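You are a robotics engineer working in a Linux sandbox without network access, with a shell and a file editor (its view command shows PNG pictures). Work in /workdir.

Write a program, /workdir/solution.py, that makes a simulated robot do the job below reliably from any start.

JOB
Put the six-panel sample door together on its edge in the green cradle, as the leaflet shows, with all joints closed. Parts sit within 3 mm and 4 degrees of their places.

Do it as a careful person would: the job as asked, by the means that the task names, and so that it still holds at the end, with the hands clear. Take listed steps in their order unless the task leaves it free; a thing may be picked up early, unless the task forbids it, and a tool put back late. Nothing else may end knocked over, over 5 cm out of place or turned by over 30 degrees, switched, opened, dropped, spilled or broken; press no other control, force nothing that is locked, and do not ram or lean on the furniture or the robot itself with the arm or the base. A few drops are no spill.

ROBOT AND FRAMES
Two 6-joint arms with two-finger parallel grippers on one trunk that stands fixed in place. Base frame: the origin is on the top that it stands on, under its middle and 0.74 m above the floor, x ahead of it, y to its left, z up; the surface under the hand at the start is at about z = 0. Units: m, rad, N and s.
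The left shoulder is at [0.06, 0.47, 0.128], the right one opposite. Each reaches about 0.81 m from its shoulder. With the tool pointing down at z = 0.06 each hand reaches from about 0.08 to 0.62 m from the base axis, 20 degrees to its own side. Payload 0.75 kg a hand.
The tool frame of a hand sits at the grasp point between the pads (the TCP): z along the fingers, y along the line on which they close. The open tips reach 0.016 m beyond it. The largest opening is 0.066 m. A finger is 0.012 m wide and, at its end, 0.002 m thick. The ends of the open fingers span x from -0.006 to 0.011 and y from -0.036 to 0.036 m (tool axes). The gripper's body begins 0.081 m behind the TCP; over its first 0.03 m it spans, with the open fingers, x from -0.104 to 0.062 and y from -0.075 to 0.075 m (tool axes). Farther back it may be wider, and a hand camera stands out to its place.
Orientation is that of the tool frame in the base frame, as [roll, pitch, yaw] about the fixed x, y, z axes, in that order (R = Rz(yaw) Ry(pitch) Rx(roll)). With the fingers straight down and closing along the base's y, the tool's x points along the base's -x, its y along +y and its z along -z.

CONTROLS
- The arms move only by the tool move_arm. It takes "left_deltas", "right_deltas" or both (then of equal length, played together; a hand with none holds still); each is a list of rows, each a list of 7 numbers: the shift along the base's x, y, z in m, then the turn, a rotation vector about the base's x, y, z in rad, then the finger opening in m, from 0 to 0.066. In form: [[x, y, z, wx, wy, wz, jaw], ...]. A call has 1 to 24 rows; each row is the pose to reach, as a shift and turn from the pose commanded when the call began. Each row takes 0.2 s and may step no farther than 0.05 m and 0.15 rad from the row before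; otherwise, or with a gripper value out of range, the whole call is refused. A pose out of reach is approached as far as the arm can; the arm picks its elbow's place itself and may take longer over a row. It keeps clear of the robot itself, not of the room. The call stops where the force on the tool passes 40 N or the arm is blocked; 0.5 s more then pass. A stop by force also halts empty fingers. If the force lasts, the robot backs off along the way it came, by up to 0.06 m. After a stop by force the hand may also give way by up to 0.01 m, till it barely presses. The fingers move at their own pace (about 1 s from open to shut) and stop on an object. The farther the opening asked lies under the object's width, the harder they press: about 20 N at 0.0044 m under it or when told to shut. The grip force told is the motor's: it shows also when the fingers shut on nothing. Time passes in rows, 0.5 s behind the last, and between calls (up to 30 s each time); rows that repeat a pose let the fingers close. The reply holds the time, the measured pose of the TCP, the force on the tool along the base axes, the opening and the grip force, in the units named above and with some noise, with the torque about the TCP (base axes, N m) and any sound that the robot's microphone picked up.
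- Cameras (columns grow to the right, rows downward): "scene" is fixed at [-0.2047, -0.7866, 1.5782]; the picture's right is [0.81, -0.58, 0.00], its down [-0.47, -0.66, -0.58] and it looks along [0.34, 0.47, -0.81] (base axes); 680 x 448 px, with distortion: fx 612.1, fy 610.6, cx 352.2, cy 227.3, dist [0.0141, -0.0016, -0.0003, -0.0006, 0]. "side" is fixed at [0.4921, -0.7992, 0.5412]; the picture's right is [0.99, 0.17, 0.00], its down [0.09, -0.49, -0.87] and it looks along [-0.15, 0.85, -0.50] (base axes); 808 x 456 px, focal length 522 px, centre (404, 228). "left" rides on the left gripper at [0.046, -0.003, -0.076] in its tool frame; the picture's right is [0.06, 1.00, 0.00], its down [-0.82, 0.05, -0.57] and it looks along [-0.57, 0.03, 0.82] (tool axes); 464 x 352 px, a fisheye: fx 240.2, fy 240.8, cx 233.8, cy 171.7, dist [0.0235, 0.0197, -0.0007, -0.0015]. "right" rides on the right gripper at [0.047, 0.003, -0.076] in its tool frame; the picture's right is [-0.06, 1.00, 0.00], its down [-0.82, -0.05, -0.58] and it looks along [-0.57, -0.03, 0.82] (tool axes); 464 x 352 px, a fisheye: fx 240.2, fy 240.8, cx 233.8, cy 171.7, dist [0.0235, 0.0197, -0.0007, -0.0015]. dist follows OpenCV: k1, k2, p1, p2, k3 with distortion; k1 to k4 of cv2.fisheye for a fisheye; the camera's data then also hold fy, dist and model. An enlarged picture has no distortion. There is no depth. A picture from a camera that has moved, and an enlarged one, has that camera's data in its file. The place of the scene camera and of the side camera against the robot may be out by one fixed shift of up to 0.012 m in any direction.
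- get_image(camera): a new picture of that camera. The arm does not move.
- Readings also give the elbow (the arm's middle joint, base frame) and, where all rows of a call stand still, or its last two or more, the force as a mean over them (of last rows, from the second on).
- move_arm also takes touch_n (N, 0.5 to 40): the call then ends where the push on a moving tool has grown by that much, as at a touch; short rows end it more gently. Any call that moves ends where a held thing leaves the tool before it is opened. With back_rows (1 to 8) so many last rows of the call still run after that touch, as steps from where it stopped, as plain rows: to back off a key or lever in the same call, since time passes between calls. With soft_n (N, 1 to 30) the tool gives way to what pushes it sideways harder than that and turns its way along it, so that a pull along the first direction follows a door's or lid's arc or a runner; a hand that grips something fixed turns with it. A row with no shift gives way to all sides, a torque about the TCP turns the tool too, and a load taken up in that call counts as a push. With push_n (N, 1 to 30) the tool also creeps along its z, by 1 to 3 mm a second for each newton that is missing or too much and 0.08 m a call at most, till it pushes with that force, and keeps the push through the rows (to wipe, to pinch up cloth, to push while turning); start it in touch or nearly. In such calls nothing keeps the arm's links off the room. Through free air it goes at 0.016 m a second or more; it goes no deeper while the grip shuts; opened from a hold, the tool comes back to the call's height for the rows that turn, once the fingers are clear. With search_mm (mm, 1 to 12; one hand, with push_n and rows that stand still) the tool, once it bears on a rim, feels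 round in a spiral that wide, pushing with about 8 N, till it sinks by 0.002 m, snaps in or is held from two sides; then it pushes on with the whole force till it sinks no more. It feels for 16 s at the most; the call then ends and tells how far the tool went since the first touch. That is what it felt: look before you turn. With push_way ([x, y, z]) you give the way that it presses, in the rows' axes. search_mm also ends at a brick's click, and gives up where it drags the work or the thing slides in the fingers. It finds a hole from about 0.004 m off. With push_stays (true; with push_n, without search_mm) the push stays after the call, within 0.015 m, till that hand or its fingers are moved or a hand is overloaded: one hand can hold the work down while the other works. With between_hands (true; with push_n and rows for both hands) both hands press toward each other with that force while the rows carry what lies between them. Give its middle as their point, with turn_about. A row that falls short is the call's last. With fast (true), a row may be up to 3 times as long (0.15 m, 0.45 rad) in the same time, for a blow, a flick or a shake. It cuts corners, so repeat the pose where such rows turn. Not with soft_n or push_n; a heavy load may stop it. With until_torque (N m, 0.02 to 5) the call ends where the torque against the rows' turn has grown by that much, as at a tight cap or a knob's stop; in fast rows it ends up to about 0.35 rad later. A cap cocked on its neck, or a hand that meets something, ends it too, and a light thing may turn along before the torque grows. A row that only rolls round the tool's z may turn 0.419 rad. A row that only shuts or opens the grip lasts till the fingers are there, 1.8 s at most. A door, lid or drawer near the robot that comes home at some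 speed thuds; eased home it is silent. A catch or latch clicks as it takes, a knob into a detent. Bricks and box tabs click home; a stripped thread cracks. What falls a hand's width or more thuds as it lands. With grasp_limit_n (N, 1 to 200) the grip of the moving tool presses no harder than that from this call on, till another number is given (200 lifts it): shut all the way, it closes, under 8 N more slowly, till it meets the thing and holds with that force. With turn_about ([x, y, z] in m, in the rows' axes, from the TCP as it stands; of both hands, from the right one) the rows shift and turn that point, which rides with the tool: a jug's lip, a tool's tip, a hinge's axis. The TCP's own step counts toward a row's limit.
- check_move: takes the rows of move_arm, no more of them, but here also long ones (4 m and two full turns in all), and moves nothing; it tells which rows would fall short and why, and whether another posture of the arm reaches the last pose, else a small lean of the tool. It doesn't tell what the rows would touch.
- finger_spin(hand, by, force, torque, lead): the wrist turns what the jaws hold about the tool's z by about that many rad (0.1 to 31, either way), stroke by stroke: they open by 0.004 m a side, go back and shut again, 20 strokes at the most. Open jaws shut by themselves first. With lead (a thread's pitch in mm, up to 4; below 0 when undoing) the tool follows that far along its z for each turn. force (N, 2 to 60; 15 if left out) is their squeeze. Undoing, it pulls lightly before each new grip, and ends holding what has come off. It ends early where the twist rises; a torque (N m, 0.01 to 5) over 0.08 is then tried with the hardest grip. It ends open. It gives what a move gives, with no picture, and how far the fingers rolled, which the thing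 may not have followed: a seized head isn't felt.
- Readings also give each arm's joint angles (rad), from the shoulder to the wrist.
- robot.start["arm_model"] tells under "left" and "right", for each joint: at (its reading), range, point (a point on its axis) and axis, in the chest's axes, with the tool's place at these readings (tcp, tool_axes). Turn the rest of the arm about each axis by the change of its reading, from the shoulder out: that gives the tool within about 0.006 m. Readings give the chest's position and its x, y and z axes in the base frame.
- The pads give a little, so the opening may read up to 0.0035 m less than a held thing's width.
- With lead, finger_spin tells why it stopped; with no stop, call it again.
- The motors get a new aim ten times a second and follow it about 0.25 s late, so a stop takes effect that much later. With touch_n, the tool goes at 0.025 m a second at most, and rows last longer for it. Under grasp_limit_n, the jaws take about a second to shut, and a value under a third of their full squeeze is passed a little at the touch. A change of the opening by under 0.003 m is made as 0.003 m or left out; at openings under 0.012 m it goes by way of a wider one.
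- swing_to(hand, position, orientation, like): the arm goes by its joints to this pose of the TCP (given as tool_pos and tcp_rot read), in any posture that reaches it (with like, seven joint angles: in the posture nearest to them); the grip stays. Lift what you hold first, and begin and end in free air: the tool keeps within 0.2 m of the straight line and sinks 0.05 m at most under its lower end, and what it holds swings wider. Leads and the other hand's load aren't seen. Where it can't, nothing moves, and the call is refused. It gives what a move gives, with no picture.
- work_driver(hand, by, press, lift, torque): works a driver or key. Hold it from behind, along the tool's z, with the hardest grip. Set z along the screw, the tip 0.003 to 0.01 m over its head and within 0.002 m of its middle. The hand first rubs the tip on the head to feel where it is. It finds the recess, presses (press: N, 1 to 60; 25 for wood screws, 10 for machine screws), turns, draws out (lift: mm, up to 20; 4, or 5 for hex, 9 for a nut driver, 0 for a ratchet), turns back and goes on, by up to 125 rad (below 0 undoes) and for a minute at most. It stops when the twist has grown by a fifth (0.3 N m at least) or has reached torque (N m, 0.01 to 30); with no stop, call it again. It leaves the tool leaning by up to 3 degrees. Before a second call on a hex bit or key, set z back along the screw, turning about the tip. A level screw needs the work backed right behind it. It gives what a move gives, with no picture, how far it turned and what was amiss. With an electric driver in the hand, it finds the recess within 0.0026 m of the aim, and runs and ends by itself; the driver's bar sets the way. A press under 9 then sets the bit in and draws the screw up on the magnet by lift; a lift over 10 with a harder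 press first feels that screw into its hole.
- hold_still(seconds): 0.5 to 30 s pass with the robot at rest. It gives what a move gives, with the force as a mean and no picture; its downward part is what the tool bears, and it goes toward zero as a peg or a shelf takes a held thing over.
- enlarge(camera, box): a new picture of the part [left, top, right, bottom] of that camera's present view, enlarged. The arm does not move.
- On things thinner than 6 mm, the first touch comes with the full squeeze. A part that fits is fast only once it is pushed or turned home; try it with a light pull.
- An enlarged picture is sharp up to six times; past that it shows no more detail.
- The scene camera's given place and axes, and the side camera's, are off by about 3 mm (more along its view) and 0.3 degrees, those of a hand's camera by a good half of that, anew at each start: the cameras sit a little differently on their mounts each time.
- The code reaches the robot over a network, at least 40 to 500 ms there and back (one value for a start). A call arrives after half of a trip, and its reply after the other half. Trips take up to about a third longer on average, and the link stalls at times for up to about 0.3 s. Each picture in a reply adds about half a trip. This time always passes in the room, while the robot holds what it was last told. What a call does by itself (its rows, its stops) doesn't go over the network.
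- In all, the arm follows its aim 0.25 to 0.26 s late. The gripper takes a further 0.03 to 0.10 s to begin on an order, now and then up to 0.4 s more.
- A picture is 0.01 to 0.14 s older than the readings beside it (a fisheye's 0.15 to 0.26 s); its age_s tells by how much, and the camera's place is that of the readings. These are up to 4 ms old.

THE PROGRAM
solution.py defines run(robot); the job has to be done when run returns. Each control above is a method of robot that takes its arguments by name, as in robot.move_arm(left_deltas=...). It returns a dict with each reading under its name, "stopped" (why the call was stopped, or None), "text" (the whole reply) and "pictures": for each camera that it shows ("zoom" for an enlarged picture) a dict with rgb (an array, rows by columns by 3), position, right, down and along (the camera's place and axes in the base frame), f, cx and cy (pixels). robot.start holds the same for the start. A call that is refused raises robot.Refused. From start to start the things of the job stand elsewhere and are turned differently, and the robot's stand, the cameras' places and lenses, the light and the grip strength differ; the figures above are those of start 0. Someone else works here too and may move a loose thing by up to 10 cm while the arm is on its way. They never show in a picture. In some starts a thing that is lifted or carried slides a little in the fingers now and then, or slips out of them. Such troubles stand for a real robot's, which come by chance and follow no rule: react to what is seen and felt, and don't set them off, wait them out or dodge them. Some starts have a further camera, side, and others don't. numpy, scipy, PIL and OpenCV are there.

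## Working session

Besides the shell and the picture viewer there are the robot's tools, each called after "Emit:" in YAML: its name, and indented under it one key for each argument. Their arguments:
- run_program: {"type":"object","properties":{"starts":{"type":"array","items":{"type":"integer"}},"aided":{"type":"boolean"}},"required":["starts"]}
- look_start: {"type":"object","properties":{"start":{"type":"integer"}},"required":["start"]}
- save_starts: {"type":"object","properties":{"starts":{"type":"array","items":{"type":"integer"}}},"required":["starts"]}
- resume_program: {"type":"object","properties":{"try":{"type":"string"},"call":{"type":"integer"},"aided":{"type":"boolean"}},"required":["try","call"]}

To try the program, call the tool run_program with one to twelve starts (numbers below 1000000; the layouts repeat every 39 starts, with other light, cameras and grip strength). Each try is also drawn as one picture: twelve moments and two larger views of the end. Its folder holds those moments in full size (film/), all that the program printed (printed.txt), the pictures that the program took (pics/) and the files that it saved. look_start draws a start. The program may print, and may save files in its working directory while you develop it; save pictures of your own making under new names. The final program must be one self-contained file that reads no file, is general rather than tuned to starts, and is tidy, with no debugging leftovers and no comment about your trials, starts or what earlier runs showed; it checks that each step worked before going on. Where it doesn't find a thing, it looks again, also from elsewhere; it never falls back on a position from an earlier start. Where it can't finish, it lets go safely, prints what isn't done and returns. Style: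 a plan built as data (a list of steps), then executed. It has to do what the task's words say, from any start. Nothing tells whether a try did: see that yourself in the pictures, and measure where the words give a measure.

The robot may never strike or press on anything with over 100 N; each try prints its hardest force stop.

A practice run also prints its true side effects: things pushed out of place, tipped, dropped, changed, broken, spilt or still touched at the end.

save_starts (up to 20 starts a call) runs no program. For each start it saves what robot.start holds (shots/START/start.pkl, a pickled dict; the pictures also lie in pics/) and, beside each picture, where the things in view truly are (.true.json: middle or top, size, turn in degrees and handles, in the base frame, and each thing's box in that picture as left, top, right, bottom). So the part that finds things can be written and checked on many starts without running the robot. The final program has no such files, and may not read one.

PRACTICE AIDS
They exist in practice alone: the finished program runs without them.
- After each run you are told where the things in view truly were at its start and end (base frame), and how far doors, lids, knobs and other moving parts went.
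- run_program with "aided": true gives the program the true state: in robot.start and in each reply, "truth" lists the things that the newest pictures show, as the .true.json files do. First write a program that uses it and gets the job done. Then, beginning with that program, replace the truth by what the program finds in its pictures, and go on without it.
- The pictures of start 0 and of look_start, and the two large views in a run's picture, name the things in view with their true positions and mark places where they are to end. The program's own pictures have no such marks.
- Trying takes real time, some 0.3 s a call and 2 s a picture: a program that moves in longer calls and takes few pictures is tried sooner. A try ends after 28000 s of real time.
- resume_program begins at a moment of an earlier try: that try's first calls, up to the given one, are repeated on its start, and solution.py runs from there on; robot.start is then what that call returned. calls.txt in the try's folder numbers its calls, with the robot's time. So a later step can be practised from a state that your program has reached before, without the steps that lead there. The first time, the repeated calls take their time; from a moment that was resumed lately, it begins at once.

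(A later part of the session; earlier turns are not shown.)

```bash
cd /workdir; cat src/80_plan.py src/85_steps.py src/90_bench.py
```

```text
# ---------------------------------------------------------------- grips and hand-overs

JAW_ROOM = 12 * MM                      # jaws open by this much more than a part is wide
BACK = 0.045                            # a hand comes in and leaves along its axis by this much
HAND_OVER_COST = 4.0
GRIP = np.dtype([("frame", float, (4, 4)), ("width", float), ("cost", float)])

# Where a part may be held: its faces (half sizes, mm), how far from its middle, and the axes that jaws close along.
FACES = {"stile": ((200, 10, 16), 30, (1, 2)),
         "end rail": ((18, 10, 63), 50, (0, 1)), "middle rail": ((16, 10, 63), 50, (0, 1)),
         "long muntin": ((51.5, 10, 12), 40, (1, 2)), "short muntin": ((27.5, 10, 12), 40, (1, 2)),
         "large panel": ((40.5, 7, 14), 40, (1,)), "small panel": ((16.5, 7, 14), 40, (1,))}
RIMS = ((30, 9, 32.1), 12, (2,))        # a panel that lies flat can only be taken by its long edges


@functools.cache
def all_grips(kind, faces=None):
    """Poses of the tool in a part's axes. It costs to hold with little of the pads or far from the middle."""
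    half, lever, axes = faces or FACES[kind]
    half, grips = np.array(half) * MM, []
    pad = np.array(list(itertools.product(np.linspace(-6, 6, 5), [0], np.linspace(-8, 8, 7)))) * MM
    for axis in axes:
        closing, first = np.eye(3)[axis], np.eye(3)[axis - 1]
        reach = np.minimum(half - 5 * MM, lever * MM) * (1 - closing)
        spots = np.unique(list(itertools.product(*np.linspace(-reach, reach, 5).T)), axis=0)
        for angle, side in itertools.product(range(0, 360, 10), (1, -1)):
            approach = turn(closing * angle * DEG) @ first
            tool = np.c_[np.cross(side * closing, approach), side * closing, approach]
            bare = (np.abs(spots[:, None] + pad @ tool.T) > half).any(2).mean(1)
            costs = 4 * bare + (np.linalg.norm(spots, axis=1) / (lever * MM)) ** 2
            grips += [(pose(spot - tool @ PAD, tool), 2 * half[axis], cost) for spot, cost in zip(spots, costs)]
    grips = np.array(grips, GRIP).view(np.recarray)
    return grips[Boxes.join([PALM.boxes, LENS.boxes]).at(grips.frame).clearance(SHAPES[kind].boxes) > 10 * MM]


def present_grip(part):
    frame = inverse(part.frame)
    return np.array([(frame, 2 * part.shape.high[np.abs(frame[:3, 1]).argmax()], 0)], GRIP).view(np.recarray)


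def is_tight(width):
    return width + JAW_ROOM > WIDE


def priced(grips, costs):
    """Those of the grips that are possible, with more costs added."""
    grips = grips.copy()
    grips.cost += costs
    return grips[np.isfinite(grips.cost)]


@dataclass(frozen=True)
class Leeway:
    """What a posture has to leave free: room around the hand (m) and at the joints' ends (rad)."""
    room: float
    joints: float


PLANNED, AS_HELD = Leeway(3 * MM, 0.07), Leeway(1.5 * MM, 0.0)      # a grip never comes out quite as planned


def tightness(clearance, least):
    return np.where(clearance > least, 2 * np.exp((least - np.maximum(clearance, least)) / (2.5 * MM)), np.inf)


def drawn_back(tools, by=BACK):
    return tools @ pose(-by * EZ)


@dataclass
class Choice:
    """How to hold a part and, if it has to change hands, where and with which grip the other hand takes it."""
    cost: float
    hand: str = None
    grip: np.record = None
    meeting: np.ndarray = None
    next_grip: np.record = None


@dataclass
class Shove:
    """A push with the tips of shut fingers."""
    cost: float
    hand: str = None
    tool: np.ndarray = None     # where it begins, in the part's axes
    way: np.ndarray = None
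    far: float = 0              # the part goes
    slack: float = 0            # the fingers go before they touch it


class Planner:
    """Finds the cheapest way to get a part to a goal that it enters from above, past some gates."""

    def __init__(self, belief, part, goal, gates):
        self.belief, self.part, self.goal, self.gates = belief, part, goal, gates
        self.space = {hand: Space(belief, hand, [part], other_arm=False) for hand in HANDS}
        self.onward = functools.cache(self.onward)

    def reach(self, hand, tools, widths, leeway=PLANNED):
        """The strain and the clearance of a hand at some poses, be it open or shut on the part."""
        angles, strain = self.belief.solve(hand, tools, leeway.joints)
        clearance = np.full(len(tools), -1.0)
        for width in np.unique(widths):
            chosen = np.isfinite(strain) & (widths == width)
            if chosen.any():
                clearance[chosen] = np.min([self.space[hand].clearance(angles[chosen], opening)
                                            for opening in {width, width and min(width + JAW_ROOM, WIDE)}], axis=0)
        return strain, clearance

    def picks(self, hand, frame):
        """The grips with which a hand can take the part from this pose and lift it."""
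        flat = family(self.part.kind) == "panel" and abs(frame[2, 1]) > 0.85
        grips = all_grips(self.part.kind, RIMS if flat else None)
        strain, clearance = self.reach(hand, frame @ grips.frame, grips.width)
        grips = priced(grips, np.where(clearance > 2.2 * MM, strain, np.inf))
        for up, back, least in ((6 * MM, 0, 2 * MM), (0, BACK, 6 * MM), (BACK, 0, 6 * MM)):
            strain, clearance = self.reach(hand, drawn_back(shifted(frame, up * EZ) @ grips.frame, back), grips.width)
            grips = priced(grips, 0.2 * strain + tightness(clearance, least))
        return grips

    def fits(self, hand, frames, widths, leeway=PLANNED):
        """For each grip the cost of fitting the part with it, and how high above its goal the hand must let go."""
        costs, let_go = np.zeros(len(frames)), np.full(len(frames), np.inf)
        going = np.flatnonzero(~is_tight(widths))
        entered = max(self.gates.min() - 0.014, 0)
        for rise in np.r_[self.gates.max() + 0.03, np.linspace(entered, 0, 1 + int(np.ceil(entered / 0.004)))]:
            strain, clearance = self.reach(hand, shifted(self.goal, rise * EZ) @ frames[going], widths[going], leeway)
            if rise >= entered:
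                costs[going] += 0.7 * strain + 0.5 * tightness(clearance, leeway.room)
            going = going[clearance > leeway.room]
            let_go[going] = rise
        return costs + let_go / 0.02 + (let_go / 0.025) ** 2, let_go

    def best_fits(self, hand, grips, leeway=PLANNED):
        """For each grip the least cost of fitting the part, the half turn that gives it, and the height to let go at."""
        turns = np.array(alike(self.part.kind))
        costs, let_go = np.stack([self.fits(hand, turned @ grips.frame, grips.width, leeway) for turned in turns], 1)
        best = costs.argmin(0), np.arange(len(grips))
        return costs[best], turns[best[0]], let_go[best]

    def some(self, grips, count):
        """Cheap grips of several sorts."""
        return grips[np.argsort(grips.cost - 0.6 * self.belief.random.gumbel(size=len(grips)))[:count]]

    def onward(self, hand, hand_overs):
        """Grips of a hand, with the cost of fitting the part after so many hand-overs."""
        grips = all_grips(self.part.kind)
        if hand_overs:
            grips = self.some(grips, 60)
            return priced(grips, self.meetings(hand, grips, self.onward(other(hand), hand_overs - 1))[0].min((0, 2), initial=np.inf))
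        grips = self.some(priced(grips, self.fits(hand, grips.frame, grips.width)[0]), 24)
        twins = [np.rec.fromarrays([turned @ grips.frame, grips.width, grips.cost], GRIP) for turned in alike(self.part.kind)]
        return np.concatenate(twins).view(np.recarray)

    def meetings(self, giver, held, taken):
        """The cost of a hand-over and all that follows it, for each pose of the part and each pair of grips."""
        random = self.belief.random
        frames = random_poses(random, random.uniform([0.18, -0.08, 0.11], [0.38, 0.08, 0.33], (1500, 3)))
        frames = frames[self.part.shape.boxes.at(frames).clearance(self.space[giver].boxes) > 0.035]
        strains = []
        for hand, grips in ((giver, held), (other(giver), taken)):
            tools = frames[:, None] @ grips.frame
            strain = sum(self.belief.solve(hand, drawn_back(tools, back), PLANNED.joints)[1] for back in (0, BACK + 0.02))
            upward, height = np.maximum(tools[..., 2, 2] + 0.3, 0), tools[..., 2, 3] - 0.18
            palm = drawn_back(tools, 0.11)[..., 2, 3] - 0.075 * np.abs(tools[..., 2, 1])
            strains.append(np.where(palm > 0.07, 0.5 * strain + 2 * upward + 3 * height, np.inf).astype(np.float32))
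        room = np.zeros((len(held), len(taken)))
        for (i, grip), width in itertools.product(enumerate(held), np.unique(taken.width)):
            chosen = taken.width == width
            room[i, chosen] = hand_boxes(width + JAW_ROOM).at(taken.frame[chosen]).clearance(
                hand_boxes(grip.width + JAW_ROOM).at(grip.frame))
        pairs = HAND_OVER_COST + tightness(room / 2, 3.5 * MM) + taken.cost
        return strains[0][:, :, None] + strains[1][:, None] + pairs.astype(np.float32), frames

    def can_meet(self, giver, meeting, held, taken):
        bodies = []
        for hand, grip in ((giver, held), (other(giver), taken)):
            angles = self.belief.solve(hand, np.array([meeting @ grip.frame, drawn_back(meeting @ grip.frame)]))[0]
            if self.space[hand].clearance(angles, grip.width + JAW_ROOM).min() < 0.025:
                return False
            bodies.append([self.space[hand].body(hand, at, grip.width + JAW_ROOM) for at in angles])
        return min(a.clearance(b)[0] for a, b in itertools.product(*bodies)) > 7 * MM

    def choose(self, hand, grips, best, leeway=PLANNED):
        """The best choice among these grips of a hand, if it beats the best so far."""
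        if not len(grips):
            return best
        many = self.some(grips, 200)
        costs = many.cost + self.best_fits(hand, many, leeway)[0]
        if costs.min() < best.cost:
            best = Choice(costs.min(), hand, many[costs.argmin()])
        for hand_overs in (1, 2):
            if best.cost < grips.cost.min() + (HAND_OVER_COST + 2) * hand_overs + 2:
                break
            held, taken = self.some(grips, 40), self.onward(other(hand), hand_overs - 1)
            costs, frames = self.meetings(hand, held, taken)
            costs += held.cost[:, None].astype(np.float32)
            for _ in range(60 if costs.size else 0):
                m, i, j = np.unravel_index(costs.argmin(), costs.shape)
                if costs[m, i, j] >= best.cost:
                    break
                if self.can_meet(hand, frames[m], held[i], taken[j]):
                    best = Choice(costs[m, i, j], hand, held[i], frames[m], taken[j])
                costs[m] = np.inf
        return best

    def pushers(self, hand, way, stops):
        """For each of some stops along a way, the cost and the best pose of a shut hand that pushes the part there."""
        random, part, count = self.belief.random, self.part, 300
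        behind = np.min(part.shape.high / (np.abs(way @ part.frame[:3, :3]) + 1e-6))
        gaps, leans = random.uniform(0.01, 0.03, count), random.normal(0, 0.45, (count, 3)) * [1, 1, 0]
        tips = part.frame[:3, 3] - np.outer(behind + gaps, way)
        tips[:, 2] = np.maximum(tips[:, 2] - random.uniform(0, 0.008, count), 5 * MM)
        axes = Rotation.from_rotvec(leans) * Rotation.from_rotvec(random.uniform(0, 2 * np.pi, (count, 1)) * EZ)
        tools = poses(tips, axes.as_matrix() @ DOWNWARD) @ pose(-TIP)
        costs = 2 * (leans ** 2).sum(1) + 100 * gaps + tightness(hand_boxes(0).at(tools).clearance(
            part.shape.boxes.at(part.frame)), 3 * MM)
        for shift, opening in ((BACK * EZ, WIDE), (0 * EZ, 0)):
            strain, clearance = self.reach(hand, pose(shift) @ tools, np.full(count, opening), AS_HELD)
            costs += strain + tightness(clearance, 2 * MM)
        for stop in stops:
            strain, clearance = self.reach(hand, poses(np.outer(gaps + stop - 0.008, way), np.eye(3)) @ tools,
                                           np.where(np.isfinite(costs), 0, np.nan), AS_HELD)
            costs += (strain + tightness(clearance, 2 * MM)) / len(stops)
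            yield costs.min(), tools[costs.argmin()], gaps[costs.argmin()] - 0.008

    def shove(self):
        """The best push over the table for a part that cannot be taken where it lies."""
        part, best, stops = self.part, Shove(np.inf), np.arange(1, 13) * 0.01
        around = surroundings(self.belief, [thing for thing in self.belief.things if thing is not part])
        length = part.frame[:2, part.shape.high.argmax()]
        for angle, aside in itertools.product((0, 90, 180, 270), (-15, 0, 15)):
            way = turn((angle + aside) * DEG * EZ) @ unit(np.r_[length, 0] + 1e-3)
            frames = poses(np.outer(np.r_[0, stops], way), np.eye(3)) @ part.frame
            room = part.shape.boxes.at(frames).clearance(around, 0.08)
            free = stops[np.cumprod(room[1:] > min(room[0], 8 * MM) - 1.5 * MM) > 0]
            pushes = zip(*[[(*push, hand) for push in self.pushers(hand, way, free)] for hand in HANDS])
            for i, both in enumerate(pushes, 1):
                cost, tool, slack, hand = min(both, key=lambda push: push[0])
                if cost < np.inf and (i % 4 == 0 or i == len(free) > 2):
                    ease = min(self.picks(taker, frames[i]).cost.min(initial=12) for taker in HANDS)
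                    reach = min(np.linalg.norm(chain.shoulder - frames[i, :3, 3]) for chain in self.belief.chain.values())
                    cost = 0.3 * cost + ease - 60 * room[i] + 15 * abs(reach - 0.42)
                    if cost < best.cost:
                        best = Shove(cost, hand, inverse(part.frame) @ tool, way, stops[i - 1], slack)
        return best


# ---------------------------------------------------------------- the leaflet's steps

@dataclass
class Gate:
    """Where a part may catch on its way down into the door."""
    height: float           # above its place
    play: np.ndarray        # how far out of line it may be there, along the door and through it
    lead: int = 0           # which end goes past it first, if it is too tight for both at once: -1 left, 1 right


@dataclass
class Step:
    name: str
    kind: str
    place: np.ndarray       # in the cradle's axes
    gates: list             # from the top down
    mates: tuple            # the steps whose parts guide it in


def leaflet_steps():
    steps = []

    def add(name, kind, x, z, gates, mates=(), turned=np.eye(4)):
        gates = [Gate(gate[0] * MM, np.array(gate[1:3]) * MM, *gate[3:]) for gate in gates]
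        steps.append(Step(name, kind, pose([x * MM, 0, z * MM]) @ turned, gates, tuple(mates)))

    rails = {"left end rail": -END_RAIL_X, "left middle rail": -MIDDLE_RAIL_X,
             "right middle rail": MIDDLE_RAIL_X, "right end rail": END_RAIL_X}
    bays = list(zip(("left", "middle", "right"), (-BAY_X, 0, BAY_X), itertools.pairwise(rails)))
    tenon, end_tenon = [(20, 4, 2), (13, 2, 3)], [(20, 2.2, 2), (13, 2, 3)]

    add("bottom stile", "stile", 0, 28, [(21, 5, 2.8), (18, 3, 4)])
    for name, x in rails.items():
        kind = name.split(maxsplit=1)[1]
        add(name, kind, x, 107, end_tenon if kind == "end rail" else tenon, ["bottom stile"], spin(EZ, 180 * (x > 0)))
    for bay, x, mates in bays:
        add(f"lower {bay} panel", "large panel" if x else "small panel", x, 69.5,
            [(152.5, 3, 2.5), (132.5, 2.5, 1.4)], mates)
    for bay, x, mates in bays:
        add(f"{bay} muntin", "long muntin" if x else "short muntin", x, 107,
            [(88, 3.5, 2.5), (75, 2, 3, -1 if x < 0 else 1), (68.3, 2.5, 2)], mates)
    for bay, x, mates in bays:
        add(f"upper {bay} panel", "large panel" if x else "small panel", x, 144.5,
            [(77.5, 3, 2.5), (57.5, 2.5, 1.4)], mates)
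    add("top stile", "stile", 0, 186, end_tenon, rails, spin(EX, 180))
    return steps


PLAN = leaflet_steps()


# ---------------------------------------------------------------- getting about and looking

UNSEEN = Boxes.around([block((100, 800), 600, (0, 80)), block((460, 800), 400, (0, 130)),
                       block((520, 800), 400, (0, 270))])       # kept clear of until the table has been seen


class Bench:
    """Both arms, the belief, and the parts that are in the door so far."""

    def __init__(self, robot):
        self.belief = Belief(robot.start)
        self.arms = {hand: Arm(robot, self.belief, hand) for hand in HANDS}
        self.placed = {}
        self.unseen = [UNSEEN]

    @property
    def door(self):
        return next(thing for thing in self.belief.things if thing.kind == "cradle")

    def loose_parts(self, kind=None):
        return [thing for thing in self.belief.things
                if thing.kind in PARTS and thing not in self.placed.values() and kind in (None, thing.kind)]

    def goal(self, step):
        """A step's place, shifted as far as the parts that guide it in stand off theirs."""
        goal = self.door.frame @ step.place
        shifts = [np.zeros(3)] * (not step.mates)
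        for mate in (self.placed[name] for name in step.mates):
            meant = self.door.frame @ mate.place
            joint = carry(inverse(meant), goal[:3, 3] + step.gates[-1].height * EZ)
            joint = np.clip(joint, mate.shape.low, mate.shape.high)
            shifts.append(carry(mate.frame, joint) - carry(meant, joint))
        return shifted(goal, np.mean(shifts, axis=0) * [1, 1, 0])

    def steady(self):
        """Rails that nothing pushes on stand upright in their places."""
        for thing in self.placed.values():
            if family(thing.kind) == "rail":
                self.belief.put(thing, self.door, thing.place, SEATED["rail"])

    def planner(self, step, part):
        return Planner(self.belief, part, self.goal(step), np.array([gate.height for gate in step.gates]))

    def space(self, hand, **options):
        return Space(self.belief, hand, also=self.unseen, **options)

    def nearer_hand(self, point):
        return min(HANDS, key=lambda hand: np.linalg.norm(self.belief.chain[hand].shoulder - point))

    def go(self, hand, angles):
        arm = self.arms[hand]
        corners = np.vstack([arm.angles, self.space(hand).route(angles)])
        stopped = arm.follow(np.vstack([np.linspace(a, b, 12)[1:] for a, b in itertools.pairwise(corners)]))
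        if stopped:
            raise Trouble(f"the {hand} arm was stopped on its way: {stopped}")

    def go_to(self, hand, tool):
        self.go(hand, self.belief.solve(hand, tool)[0])

    def park(self, hand):
        """Takes a hand out of the other's way."""
        side = 1 if hand == "left" else -1
        tools = [pose([x, side * y, z], DOWNWARD) for x in (0.36, 0.42) for y in (0.33, 0.39) for z in (0.2, 0.25)]
        angles, strain = self.belief.solve(hand, np.array(tools))
        best = angles[np.argmin(strain - 200 * self.space(hand, other_arm=False).present(angles))]
        if np.abs(best - self.arms[hand].angles).max() > 0.3:
            self.go(hand, best)

    def withdraw(self, hand):
        """Draws a hand straight away from what is near it: back, upward or in between."""
        arm, space = self.arms[hand], self.space(hand)

        def merit(goal):
            path = arm.line(goal)
            clearance = space.present(path)
            strain = self.belief.solve(hand, goal)[1]
            return clearance.min() * 10 + clearance[-1] - min(strain, 50) * MM

        ways = unit(np.array([-arm.tool[:3, 2] * back + EZ * (1 - back) for back in (0, 0.4, 0.6, 1)]))
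        arm.slide(max((shifted(arm.tool, way * far) for way in ways for far in (0.03, 0.065, 0.11)), key=merit), 0.5,
                  free=False)

    def back_off(self):
        for hand in HANDS:
            if self.space(hand).present(self.arms[hand].angles)[0] < 0.015:
                self.withdraw(hand)

    def face(self, hand, points, way, space=None, **options):
        """Brings a hand's camera to see some points. Tells whether it could."""
        for angles in (space or self.space(hand)).viewpoints(points, way, **options)[:3]:
            try:
                self.go(hand, angles)
                return True
            except NoWay:
                continue
        return False

    def face_door(self, hand, points, slant=0.25, space=None):
        """Brings a hand's camera before the door, looking at a slant toward the other arm's side."""
        way = self.door.frame[:3, 1] + [0, -slant * np.sign(self.belief.chain[hand].shoulder[1]), -0.45]
        return any(self.face(hand, points, way, space, within=within, far=(0.18, far))
                   for within, far in ((13, 0.32), (25, 0.38), (40, 0.45)))

    def look(self, hand, points=None):
        return self.belief.see(self.arms[hand].picture(points))

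    def look_at(self, hand, part):
        """Takes in a new picture, which has to show a part and its loose neighbours where they are believed to be."""
        for thing, share in self.look(hand).items():
            near = np.linalg.norm(gap(self.belief.frame(thing), self.belief.frame(part))[:3]) < 0.15
            if share < (0.45 if thing is part else 0.2 * (near and thing in self.loose_parts())):
                raise Lost(thing)


def near_piece(kind, frame, hand, around=0.0):
    """Corners around a part, or around a stile's end on a hand's side."""
    corners = SHAPES[kind].corners.copy()
    if kind == "stile":
        side = np.sign(frame[1, 0]) * (1 if hand == "left" else -1)
        corners[:, 0] = side * (0.145 + 0.055 * np.sign(corners[:, 0]))
    return np.maximum(carry(frame, corners + np.sign(corners - corners.mean(0)) * [around, 0, around]), [-9, -9, 0.015])
```

```bash
cd /workdir; cat src/91_find.py src/92_take.py
```

```text
# ---------------------------------------------------------------- looking for things

# Points of the table and the ways to look at them.
SURVEY = {"left": [((0.40, 0.05), (0.5, -0.6)), ((0.36, 0.10), (-0.25, -0.25)), ((0.17, 0.2), (-0.35, -0.3)),
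                   ((0.32, 0.36), (-0.3, 0.35)), ((0.30, 0.45), (0.1, 0.5)), ((0.55, 0.45), (0.6, 0.3)),
                   ((0.53, 0.17), (0.6, 0)), ((0.35, 0.3), (0, -0.6))],
          "right": [((0.40, 0), (0.5, 0.6)), ((0.33, -0.08), (-0.3, 0.25)), ((0.27, -0.33), (-0.3, -0.1)),
                    ((0.5, -0.3), (0.6, -0.1)), ((0.53, -0.1), (0.5, 0.1)), ((0.4, -0.28), (0, 0.6))]}


def take_views(bench, hand, sights, within=8, far=(0.28, 0.36)):
    views = []
    bench.park(other(hand))
    for point, way in sights:
        if bench.face(hand, np.array([[*point, 0][:3]]), [*way, -1], within=within, far=far):
            views.append(View(bench.belief, bench.arms[hand].picture()))
    return views


def view_spot(bench, spot, sides, far):
    """Views of a spot from some sides, given in degrees from the side of the nearer arm."""
    hand = bench.nearer_hand(spot)
    away = 0.45 * unit((spot - bench.belief.chain[hand].shoulder) * [1, 1, 0])
    return take_views(bench, hand, [(spot, (turn(side * DEG * EZ) @ away)[:2]) for side in sides], 13, far)


def track_down(bench, search, likely=()):
    """Takes a close look at wood that nothing accounts for, until no part is lacking."""
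    for wood, kinds in MADE_OF.items():
        for spot in Outlines(bench.belief, search.views, wood).spots() if bench.belief.lacking(kinds) else []:
            if bench.belief.lacking(kinds):
                search.views += view_spot(bench, spot, (-100, 0, 100), (0.2, 0.3))
                search.review()
                search.stray(wood, spot, [(kind, frame) for kind, frame in likely if kind in kinds])


def survey(bench):
    """Looks the whole table over for whatever is lacking, twice if need be."""
    belief = bench.belief
    for _ in range(2):
        aside = belief.random.normal(0, 0.03, 2) * bool(belief.things)
        search = Search(belief, [view for hand in HANDS for view in take_views(
            bench, hand, [(point + aside, way) for point, way in SURVEY[hand]])])
        search.review()
        search.fixtures()
        if belief.lacking(FIXTURES):
            continue
        if not bench.placed:
            search.walls()
            search.laid_out("stile", "rail")
            for spot in Outlines(belief, search.views, OAK).spots()[:len(belief.lacking()) + 2]:
                search.views += view_spot(bench, spot, (-45, 45), (0.26, 0.34))
            search.review()
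            search.laid_out("stile", "rail", "muntin")
        track_down(bench, search)
        if not belief.lacking():
            break
    if belief.lacking(FIXTURES):
        raise Trouble("not found: " + ", ".join(belief.lacking(FIXTURES)))
    bench.unseen = []


def find_in_door(bench, step):
    """Looks for a step's part anywhere on its way into the door."""
    goal, top, views = bench.goal(step), step.gates[0].height, []
    for hand, slant in itertools.product(HANDS, (0.1, 0.7)):
        points = near_piece(step.kind, goal, hand)
        bench.park(other(hand))
        if bench.face_door(hand, np.vstack([points, points + top * EZ]), slant):
            views.append(View(bench.belief, bench.arms[hand].picture()))
    search = Search(bench.belief, views)
    search.review()
    likely = [(step.kind, shifted(goal, rise * EZ)) for rise in np.arange(0, top + 0.006, 0.006)]
    return search.stray(SHAPES[step.kind].material[0], goal[:3, 3] + top / 3 * EZ, likely)


def find_in_hand(bench, part):
    """Looks with both cameras how a part sits in the fingers."""
    watcher, points = other(part.holder), carry(bench.belief.frame(part), part.shape.corners)
    bench.belief.loosen_grip(part, 10, 20)
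    bench.look(part.holder)
    if bench.face(watcher, points, unit(points.mean(0) - bench.belief.camera(watcher)[:3, 3]), within=40, far=(0.2, 0.3)):
        bench.look(watcher)


def relocate(bench, step, part):
    """Looks for a part that is not where it was: there, in the door, nearby, and at last anywhere."""
    if part.holder:
        return find_in_hand(bench, part)
    belief, spot = bench.belief, part.frame[:3, 3] * [1, 1, 0]
    bench.back_off()
    belief.remove(part)
    for hand, arm in bench.arms.items():
        if arm.jaw < WIDE and not belief.held_by(hand):
            arm.set_jaw(WIDE)
    bench.unseen = [Boxes.around([block(130, 130, (0, 80))]).at(pose(spot))]
    at_door = part.kind == step.kind and np.linalg.norm((spot - bench.goal(step)[:3, 3])[:2]) < 0.04
    if not (at_door and find_in_door(bench, step)):
        search = Search(belief, view_spot(bench, spot, (-110, 0, 110), (0.3, 0.4)))
        search.review()
        track_down(bench, search, [(part.kind, part.frame)])
    if belief.lacking([part.kind]):
        survey(bench)
    bench.unseen = []


def stripes(bench, part, axis, side):
    """The greatest step in brightness across one side of a part; None if that side cannot be seen."""
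    hand, length = bench.nearer_hand(part.frame[:3, 3]), np.eye(3)[2 - axis]
    middle = side * part.shape.high[axis] * np.eye(3)[axis]
    if part.kind == "stile":        # between its mortises
        middle += BAY_X * MM * EX * np.sign(part.frame[1, 0] * bench.belief.chain[hand].shoulder[1])
    patch = middle + (np.linspace(-25, 25, 25)[:, None, None] * length + np.linspace(-7, 7, 15)[:, None] * EY) * MM
    points = carry(part.frame, patch).reshape(-1, 3)
    outward = side * part.frame[:3, axis]
    bench.park(other(hand))
    if outward[2] < -0.5 or not bench.face(hand, points[::31], -outward - EZ, within=12, far=(0.15, 0.22)):
        return None
    bench.look_at(hand, part)
    picture = bench.arms[hand].picture(points)
    local = carry(inverse(bench.belief.camera(hand)) @ part.frame, patch)
    profile = np.log(picture.colours(picture.project(local)).mean((0, 2)))
    steps = profile[2:] - profile[:-2]
    return np.abs(steps - np.median(steps)).max()


def find_groove(bench, part):
    """Makes sure on which side a part has its groove, if it has only one. Tells whether that is known."""
    if part.kind in ALIKE and not part.groove_seen:
        axis, unclear = (2 if part.kind == "stile" else 0), 0.11
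        here = stripes(bench, part, axis, 1) or unclear
        there = here < 2 * unclear and (stripes(bench, part, axis, -1) or unclear)
        if there > here:
            bench.belief.turn_over(part, spin(EY, 180))
        part.groove_seen = there != here
    return part.groove_seen or part.kind not in ALIKE


# ---------------------------------------------------------------- taking parts

def choose_part(bench, step):
    """The part for a step that is in the door's way, or else the easiest to fit, and how to take it."""
    door = Boxes.around([block(205, 20, (0, 300))]).at(bench.door.frame)
    for _ in range(5):
        best, chosen, parts = Choice(np.inf), None, bench.loose_parts(step.kind)
        parts = [part for part in parts if part.shape.boxes.at(part.frame).clearance(door)[0] < 0] or parts
        for part in parts:
            if find_groove(bench, part):
                planner = bench.planner(step, part)
                for hand in HANDS:
                    choice = planner.choose(hand, planner.picks(hand, part.frame), best)
                    if choice is not best:
                        best, chosen = choice, part
        if chosen:
            return chosen, best
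        push, part = min(((bench.planner(step, part).shove(), part) for part in parts),
                         key=lambda pair: pair[0].cost, default=(Shove(np.inf), None))
        if not push.hand:
            break
        shove(bench, part, push)
        relocate(bench, step, part)
    raise Trouble(f"no {step.kind} lies so that it can be taken and fitted")


def shove(bench, part, push):
    """Pushes a part over the table with the fingertips."""
    arm = bench.arms[push.hand]
    bench.park(other(push.hand))
    bench.go_to(push.hand, shifted(part.frame @ push.tool, BACK * EZ))
    bench.look_at(push.hand, part)
    arm.set_jaw(0)
    start = part.frame @ push.tool
    arm.slide(shifted(start, 0.02 * EZ))
    arm.settle(shifted(start, 0.02 * EZ), spread(2, 3), pose(TIP))
    arm.slide(start, 0.3, free=False)
    arm.slide(shifted(start, (push.slack + push.far) * push.way), 0.2, free=False)
    arm.slide(shifted(arm.tool, 0.06 * EZ - 0.01 * push.way), free=False)
    part.frame = shifted(part.frame, push.far * push.way)


def straddle(bench, hand, part, tool):
    """For jaws hardly wider than a part: one finger eases it along, so that the other comes down just beside it."""
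    def leaning(way, out, degrees):
        tip = carry(tool, TIP) + way * WIDE / 2
        return pose(tip + out * way) @ spin(unit(np.cross(EZ, way)), degrees) @ pose(-tip) @ tool

    def room(way):
        angles, strain = bench.belief.solve(hand, leaning(way, 4 * MM, 11))
        return bench.space(hand, without=[part]).present(angles)[0] - min(strain, 50) * MM

    way = max(tool[:3, 1], -tool[:3, 1], key=room)
    for up, out, degrees, pace in ((20, 4, 11, 0.4), (0, 4, 11, 0.2), (0, -2.5, 11, 0.06), (0, -5, 0, 0.12)):
        bench.arms[hand].slide(shifted(leaning(way, out * MM, degrees), up * MM * EZ), pace, free=False)
    part.frame = shifted(part.frame, -4 * MM * way)
    bench.belief.loosen_thing(part, spread((2, 2, 0.3), (0.5, 0.5, 2)))


def grasp(bench, hand, part, grip):
    """Closes in on a part by sight and shuts the jaws on it."""
    arm, belief = bench.arms[hand], bench.belief

    def target(back):
        return drawn_back(belief.frame(part) @ grip.frame, back)

    arm.set_jaw(WIDE)
    bench.go_to(hand, target(BACK + 0.02))
    belief.loosen_thing(part, spread((2.5, 2.5, 0.3), (0.5, 0.5, 1)))
    bench.look_at(hand, part)
    arm.set_jaw(grip.width + JAW_ROOM)
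    try:
        arm.slide(target(0.028), 0.6)
        bench.look_at(hand, part)
        arm.settle(target(0.024), spread(2, 1.5), pose(PAD))
        if is_tight(grip.width):
            straddle(bench, hand, part, target(0))
        else:
            arm.slide(target(0), 0.3, free=False)
        bench.look_at(hand, part)
        if np.linalg.norm(gap(target(0), arm.tool)[:3]) > 6 * MM:
            raise Lost(part)
        arm.settle(target(0), spread(1.5, 1.5), pose(PAD), tries=2)
        arm.set_jaw(0)
        if abs(arm.opening - grip.width) > 3.5 * MM:
            raise Lost(part)
    except Lost:
        arm.set_jaw(grip.width + JAW_ROOM)
        arm.slide(drawn_back(arm.tool, BACK + 0.02), free=False)
        raise
    belief.note_grasp(part, hand)


def let_go(bench, hand):
    arm = bench.arms[hand]
    arm.set_jaw(arm.opening + JAW_ROOM)
    bench.withdraw(hand)


def check_held(bench, part):
    """Sees how far a part has slid in the fingers."""
    bench.belief.loosen_grip(part, 1, 2)
    bench.look(part.holder)


def pick(bench, part, choice):
    arm = bench.arms[choice.hand]
    bench.park(other(choice.hand))
    grasp(bench, choice.hand, part, choice.grip)
    for _ in range(5):
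        if stopped := arm.slide(shifted(arm.tool, BACK * EZ), free=False):
            raise Trouble(f"the {part.kind} cannot be lifted: {stopped}")
        if bench.space(choice.hand).present(arm.angles)[0] > 4 * MM:
            break
    check_held(bench, part)


def hand_over(bench, part, choice):
    giver, taker = part.holder, other(part.holder)
    bench.park(taker)
    bench.go_to(giver, choice.meeting @ inverse(part.frame))
    check_held(bench, part)
    grasp(bench, taker, part, choice.next_grip)
    let_go(bench, giver)
    check_held(bench, part)
    bench.park(giver)


def bring_to_hand(bench, step, part):
    """Hands a part over until it is held so that it can be fitted."""
    for _ in range(4):
        choice = bench.planner(step, part).choose(part.holder, present_grip(part), Choice(np.inf), AS_HELD)
        if choice.hand is None:
            break
        if choice.meeting is None:
            return
        hand_over(bench, part, choice)
    raise Trouble(f"the {step.name} is not held so that it can be fitted")


def put_down(bench, part):
    """Lays a held part on a free spot of the table."""
    hand, belief = part.holder, bench.belief
    places = belief.random.uniform([0.15, -0.5], [0.65, 0.5], (4000, 2))
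    frames = pose(MM * EZ) @ resting_poses(belief.random, part.kind, places)
    angles, strain = belief.solve(hand, frames @ inverse(part.frame))
    others = surroundings(belief, [thing for thing in belief.things if thing is not part])
    room = bench.space(hand, other_arm=False).clearance(angles, belief.opening[hand] + JAW_ROOM)
    cost = strain + tightness(room, 2 * MM) + 50 * frames[:, 2, 3] + tightness(part.shape.boxes.at(frames).clearance(others), 0.02)
    if cost.min() == np.inf:
        raise Trouble(f"there is no free spot for the {part.kind}")
    bench.park(other(hand))
    bench.go_to(hand, shifted(frames[cost.argmin()], BACK * EZ) @ inverse(part.frame))
    check_held(bench, part)
    bench.arms[hand].slide(frames[cost.argmin()] @ inverse(part.frame), 0.2, free=False)
    belief.hand_to(part, None)
    belief.loosen_thing(part, spread((2, 2, 1), 2))
    let_go(bench, hand)
```

```bash
cd /workdir; cat src/93_fit.py src/95_job.py
```

```text
# ---------------------------------------------------------------- fitting parts

# How far a part that is down in its place may lie off it.
SEATED = {"stile": spread((0.3, 0.3, 0.25), (0.6, 0.06, 0.1)), "rail": spread((0.5, 0.8, 0.3), (0.7, 0.3, 1)),
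          "muntin": spread((0.6, 0.8, 0.4), (2, 0.4, 0.6)), "panel": spread((1, 0.8, 0.8), (1, 0.6, 0.6))}


class Aim:
    """Learns from hits and misses by how much the pictures mislead along the door's x and y."""
    ERRORS = np.linspace(-4, 4, 41) * MM

    def __init__(self):
        odds = np.exp(-0.5 * (self.ERRORS / (0.9 * MM)) ** 2) + 0.02
        self.odds = np.outer(odds, odds)

    def chances(self, gates, axis, offsets, blur):
        """For each error along an axis, the chance of passing some gates with these seen offsets."""
        play = min(gate.play[axis] for gate in gates)
        return ndtr((play - np.abs(offsets[:, None] - self.ERRORS)) / blur)

    def best(self, gates):
        x, y = (self.chances(gates, axis, self.ERRORS, 0.7 * MM) for axis in (0, 1))
        chances = x @ self.odds @ y.T
        return self.ERRORS[list(np.unravel_index(chances.argmax(), chances.shape))]

    def note(self, gate, offsets, passed):
        chances = np.outer(*(self.chances([gate], axis, offsets[:, axis], 0.5 * MM).min(0) for axis in (0, 1)))
        self.odds *= chances + 0.01 if passed else 1 - 0.8 * chances


class Fitting:
    """Lowers a held part into the door while the other hand's camera watches."""
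    ABOVE = 0.03

    def __init__(self, bench, step, part):
        self.bench, self.belief, self.step, self.part = bench, bench.belief, step, part
        self.hand, self.watcher, self.arm = part.holder, other(part.holder), bench.arms[part.holder]
        self.turned = bench.planner(step, part).best_fits(self.hand, present_grip(part), AS_HELD)[1][0]
        self.axes, self.top = bench.door.frame[:3, :3], step.gates[0].height
        self.aim = Aim()

    def tool_at(self, rise, aside=(0, 0), tilt=0.0):
        goal = moved(self.bench.goal(self.step), np.r_[self.axes @ [*aside, rise], tilt * self.axes[:, 1]])
        return goal @ self.turned @ inverse(self.part.frame)

    def offsets(self):
        """How far both lower corners of the part are from their goals, in the door's axes."""
        goal = self.bench.goal(self.step)
        corners = goal[:3, 3] + [[-1, 0, -1], [1, 0, -1]] * self.part.shape.high @ self.axes.T
        return (carry(self.belief.frame(self.part) @ inverse(goal @ self.turned), corners) - corners) @ self.axes

    def gates_ahead(self):
        height = self.offsets()[:, 2].max()
        return [gate for gate in self.step.gates if gate.height <= height + 2.5 * MM]

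    def lowest(self):
        """How far down the hand can go with the part as it sits in the fingers now."""
        grip = present_grip(self.part)
        planner = self.bench.planner(self.step, self.part)
        return planner.fits(self.hand, self.turned @ grip.frame, grip.width, AS_HELD)[1][0]

    def joints(self):
        """Points around where the part meets the door, as far as the watcher can see that."""
        points = near_piece(self.part.kind, self.bench.goal(self.step), self.watcher, 0.012)
        points = points[np.argsort(points[:, 2])[:4]]
        return np.vstack([points + (self.top + 0.025) * EZ, points + (self.step.gates[-1].height + 0.002) * EZ])

    def observe(self):
        piece = near_piece(self.part.kind, self.belief.frame(self.part), self.watcher)
        self.bench.look(self.watcher, np.vstack([piece, self.joints()]))
        self.bench.look(self.hand)

    def press_to(self, rise, aside, pace):
        """Moves the part where it may touch the door, and sees what has come of it."""
        self.arm.slide(self.tool_at(rise, aside), pace, free=False)
        self.belief.loosen_grip(self.part, 0.7, 2.5)
        for thing in self.bench.placed.values():
            if family(thing.kind) == "rail":
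                foot = shifted(self.bench.door.frame @ thing.place, -SHOULDER * MM * EZ)
                self.belief.loosen_thing(thing, spread((0.15, 0.1, 0.05), (0.3, 0.3, 0.1)), foot)
        self.observe()

    def lift_clear(self, height):
        """Raises the part out of the door, whose rails then stand upright again."""
        self.arm.slide(shifted(self.arm.tool, max(self.top + height - self.offsets()[:, 2].min(), 0) * EZ), 0.2, free=False)
        self.belief.loosen_grip(self.part, 0.7, 2.5)
        self.bench.steady()

    def approach(self):
        bench = self.bench
        bench.park(self.watcher)
        bench.go_to(self.hand, self.tool_at(self.top + self.ABOVE))
        check_held(bench, self.part)
        tools = np.array([self.tool_at(rise) for rise in (self.top, min(self.lowest(), self.top))])
        postures = self.belief.solve(self.hand, tools)[0]
        later = self.belief.copy()
        later.angles[self.hand] = postures[0]
        space = Space(later, self.watcher)
        space.avoid(self.hand, np.vstack([self.arm.angles, postures]))
        head_on = abs(self.belief.camera(self.hand)[:3, 2] @ self.axes[:, 1]) > 0.6
        bench.face_door(self.watcher, self.joints(), 1.1 if head_on else 0.25, space)
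        self.belief.loosen_grip(self.part, 1.5, 2)
        self.observe()
        self.arm.slide(self.tool_at(self.top + 0.01))
        self.observe()

    def toe_in(self, gate, aside):
        """Dips one end past a gate and eases the rail on that side away with it, so that the other end is free."""
        for rise, along, dip in ((5.5, -0.8, 3), (0, -0.8, 3), (0, 2.3, 3), (-3.5, 2, 0)):
            self.arm.slide(self.tool_at(gate.height + rise * MM, aside + [gate.lead * along * MM, 0],
                                        gate.lead * dip * MM / self.part.shape.high[0]), 0.06, free=False)

    def stroke(self, gates):
        """Lines the part up above some gates and lowers it past them. Tells whether it got through."""
        rise, half, aside = gates[0].height + 0.003, self.part.shape.high, self.aim.best(gates)
        if self.offsets()[:, 2].min() < rise - 0.002:
            self.press_to(rise + 0.002, aside, 0.2)
        within = np.clip(0.5 * np.min([gate.play for gate in gates], axis=0), 0.8 * MM, 1.2 * MM)
        within = np.r_[within[::-1], 2 * MM, np.minimum(1.1 * MM / half[[0, 2, 0]], 0.02)]
        focus = inverse(self.tool_at(0)) @ pose(self.bench.goal(self.step)[:3, 3] - half[2] * EZ)
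        self.arm.settle(self.tool_at(rise, aside), within, focus)
        offsets = self.offsets()
        if gates[0].lead:
            self.toe_in(gates[0], aside)
        self.press_to(gates[-1].height - 0.0065, aside, 0.06)
        ahead = [gate.height for gate in self.gates_ahead()]
        for gate in gates:
            self.aim.note(gate, offsets, gate.height not in ahead)
            if gate.height in ahead:
                return False
        return True

    def thread(self):
        """Works the part past all gates. After every second miss it starts anew, for it may be wedged."""
        misses = 0
        while ahead := self.gates_ahead():
            if misses == 8 or self.lowest() == np.inf:
                self.lift_clear(self.ABOVE)
                raise Trouble(f"the {self.step.name} does not go in")
            if not self.stroke([gate for gate in ahead if gate.height > ahead[0].height - 0.008]):
                misses += 1
                if misses % 2 == 0:
                    self.lift_clear(0.006)
                    self.observe()

    def run(self):
        self.approach()
        self.thread()
        aside = np.clip(self.offsets()[:, :2].mean(0), -MM, MM)
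        self.press_to(min(self.lowest(), self.offsets()[:, 2].min()) or -0.004, aside, 0.15)
        self.belief.hand_to(self.part, None)
        let_go(self.bench, self.hand)
        self.part.place = self.step.place @ self.turned
        self.bench.park(self.hand)


def is_seated(bench, part, watcher):
    """Looks whether a part is down in its place; from other spots too, if a picture leaves doubt."""
    def piece(hand, around=0.0):
        return near_piece(part.kind, bench.door.frame @ part.place, hand, around)

    def seen_down(hand):
        bench.belief.put(part, bench.door, shifted(part.place, 3 * MM * EZ), spread((0.7, 0.5, 4), (0.7, 1.2, 0.5)))
        support = bench.look(hand, piece(hand, 0.005)).get(part, 0)
        return support > 0.55 and np.abs(near_piece(part.kind, part.frame, hand) - piece(hand))[:, 2].max() < 2 * MM

    bench.steady()
    for hand in [watcher, other(watcher)][:1 + (part.kind == "stile")]:
        for attempt in range(hand != watcher, 4):
            if attempt:
                bench.park(other(hand))
                bench.face_door(hand, piece(hand, 0.005))
            if seen_down(hand):
                break
        else:
            return False
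    return True


# ---------------------------------------------------------------- the job

def lying_in_place(bench, step):
    """A loose part that has come to lie in a step's place, if there is one."""
    for part, turned in itertools.product(bench.loose_parts(step.kind), alike(step.kind)):
        off = carry(part.frame, part.shape.corners) - carry(bench.door.frame @ step.place @ turned, part.shape.corners)
        if not part.holder and np.abs(off).max() < 2.5 * MM:
            part.place = step.place @ turned
            return part
    return None


def advance(bench, step):
    """One go at a step, from whatever state it is in."""
    if bench.belief.lacking(FIXTURES) or not bench.loose_parts(step.kind):
        survey(bench)
    part = lying_in_place(bench, step)
    if part is None:
        part = bench.belief.held_by("left") or bench.belief.held_by("right")
        if part is None:
            part, choice = choose_part(bench, step)
            pick(bench, part, choice)
        bring_to_hand(bench, step, part)
        fitting = Fitting(bench, step, part)
        fitting.run()
        if not is_seated(bench, part, fitting.watcher):
            raise Lost(part)
    bench.belief.tie(part, bench.door, part.place, SEATED[family(part.kind)])
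    bench.placed[step.name] = part


def carry_out(bench, step, goes=10):
    """Works on a step until its part is seen in its place."""
    trouble = None
    for _ in range(goes):
        try:
            if isinstance(trouble, Lost):
                relocate(bench, step, trouble.part)
            elif trouble:
                bench.back_off()
            return advance(bench, step)
        except Trouble as caught:
            trouble = caught
            print(f"{step.name}: {trouble}")
    raise trouble


def check_door(bench):
    """Looks whether every part still shows in its place, with each hand's camera on its own half."""
    support = dict.fromkeys(bench.placed.values(), 0.0)
    for hand, _ in itertools.product(HANDS * 2, range(2)):
        if min(support.values()) < 0.5:
            points = [carry(part.frame, part.shape.corners) for part, share in support.items() if share < 0.5]
            points = min(points, key=lambda corners: np.linalg.norm(corners.mean(0) - bench.belief.chain[hand].shoulder))
            bench.park(other(hand))
            bench.face_door(hand, points)
            for part, share in bench.look(hand).items():
                if part in support:
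                    support[part] = max(support[part], share)
    return [name for name, part in bench.placed.items() if support[part] < 0.5]


def clear_away(bench):
    """Lays down what is held and takes both hands off the work."""
    for _ in range(3):
        try:
            bench.back_off()
            for part in bench.loose_parts():
                if part.holder:
                    put_down(bench, part)
            for hand in HANDS:
                bench.park(hand)
            return
        except Trouble as trouble:
            print(trouble)


def run(robot):
    bench, doubtful = Bench(robot), []
    try:
        for step in PLAN:
            carry_out(bench, step)
        doubtful = check_door(bench)
    except Trouble as trouble:
        print(f"Giving up: {trouble}")
    finally:
        clear_away(bench)
    undone = [step.name for step in PLAN if step.name not in bench.placed] + doubtful
    print("Not seen in place: " + ", ".join(undone) if undone else "The door is together.")
```

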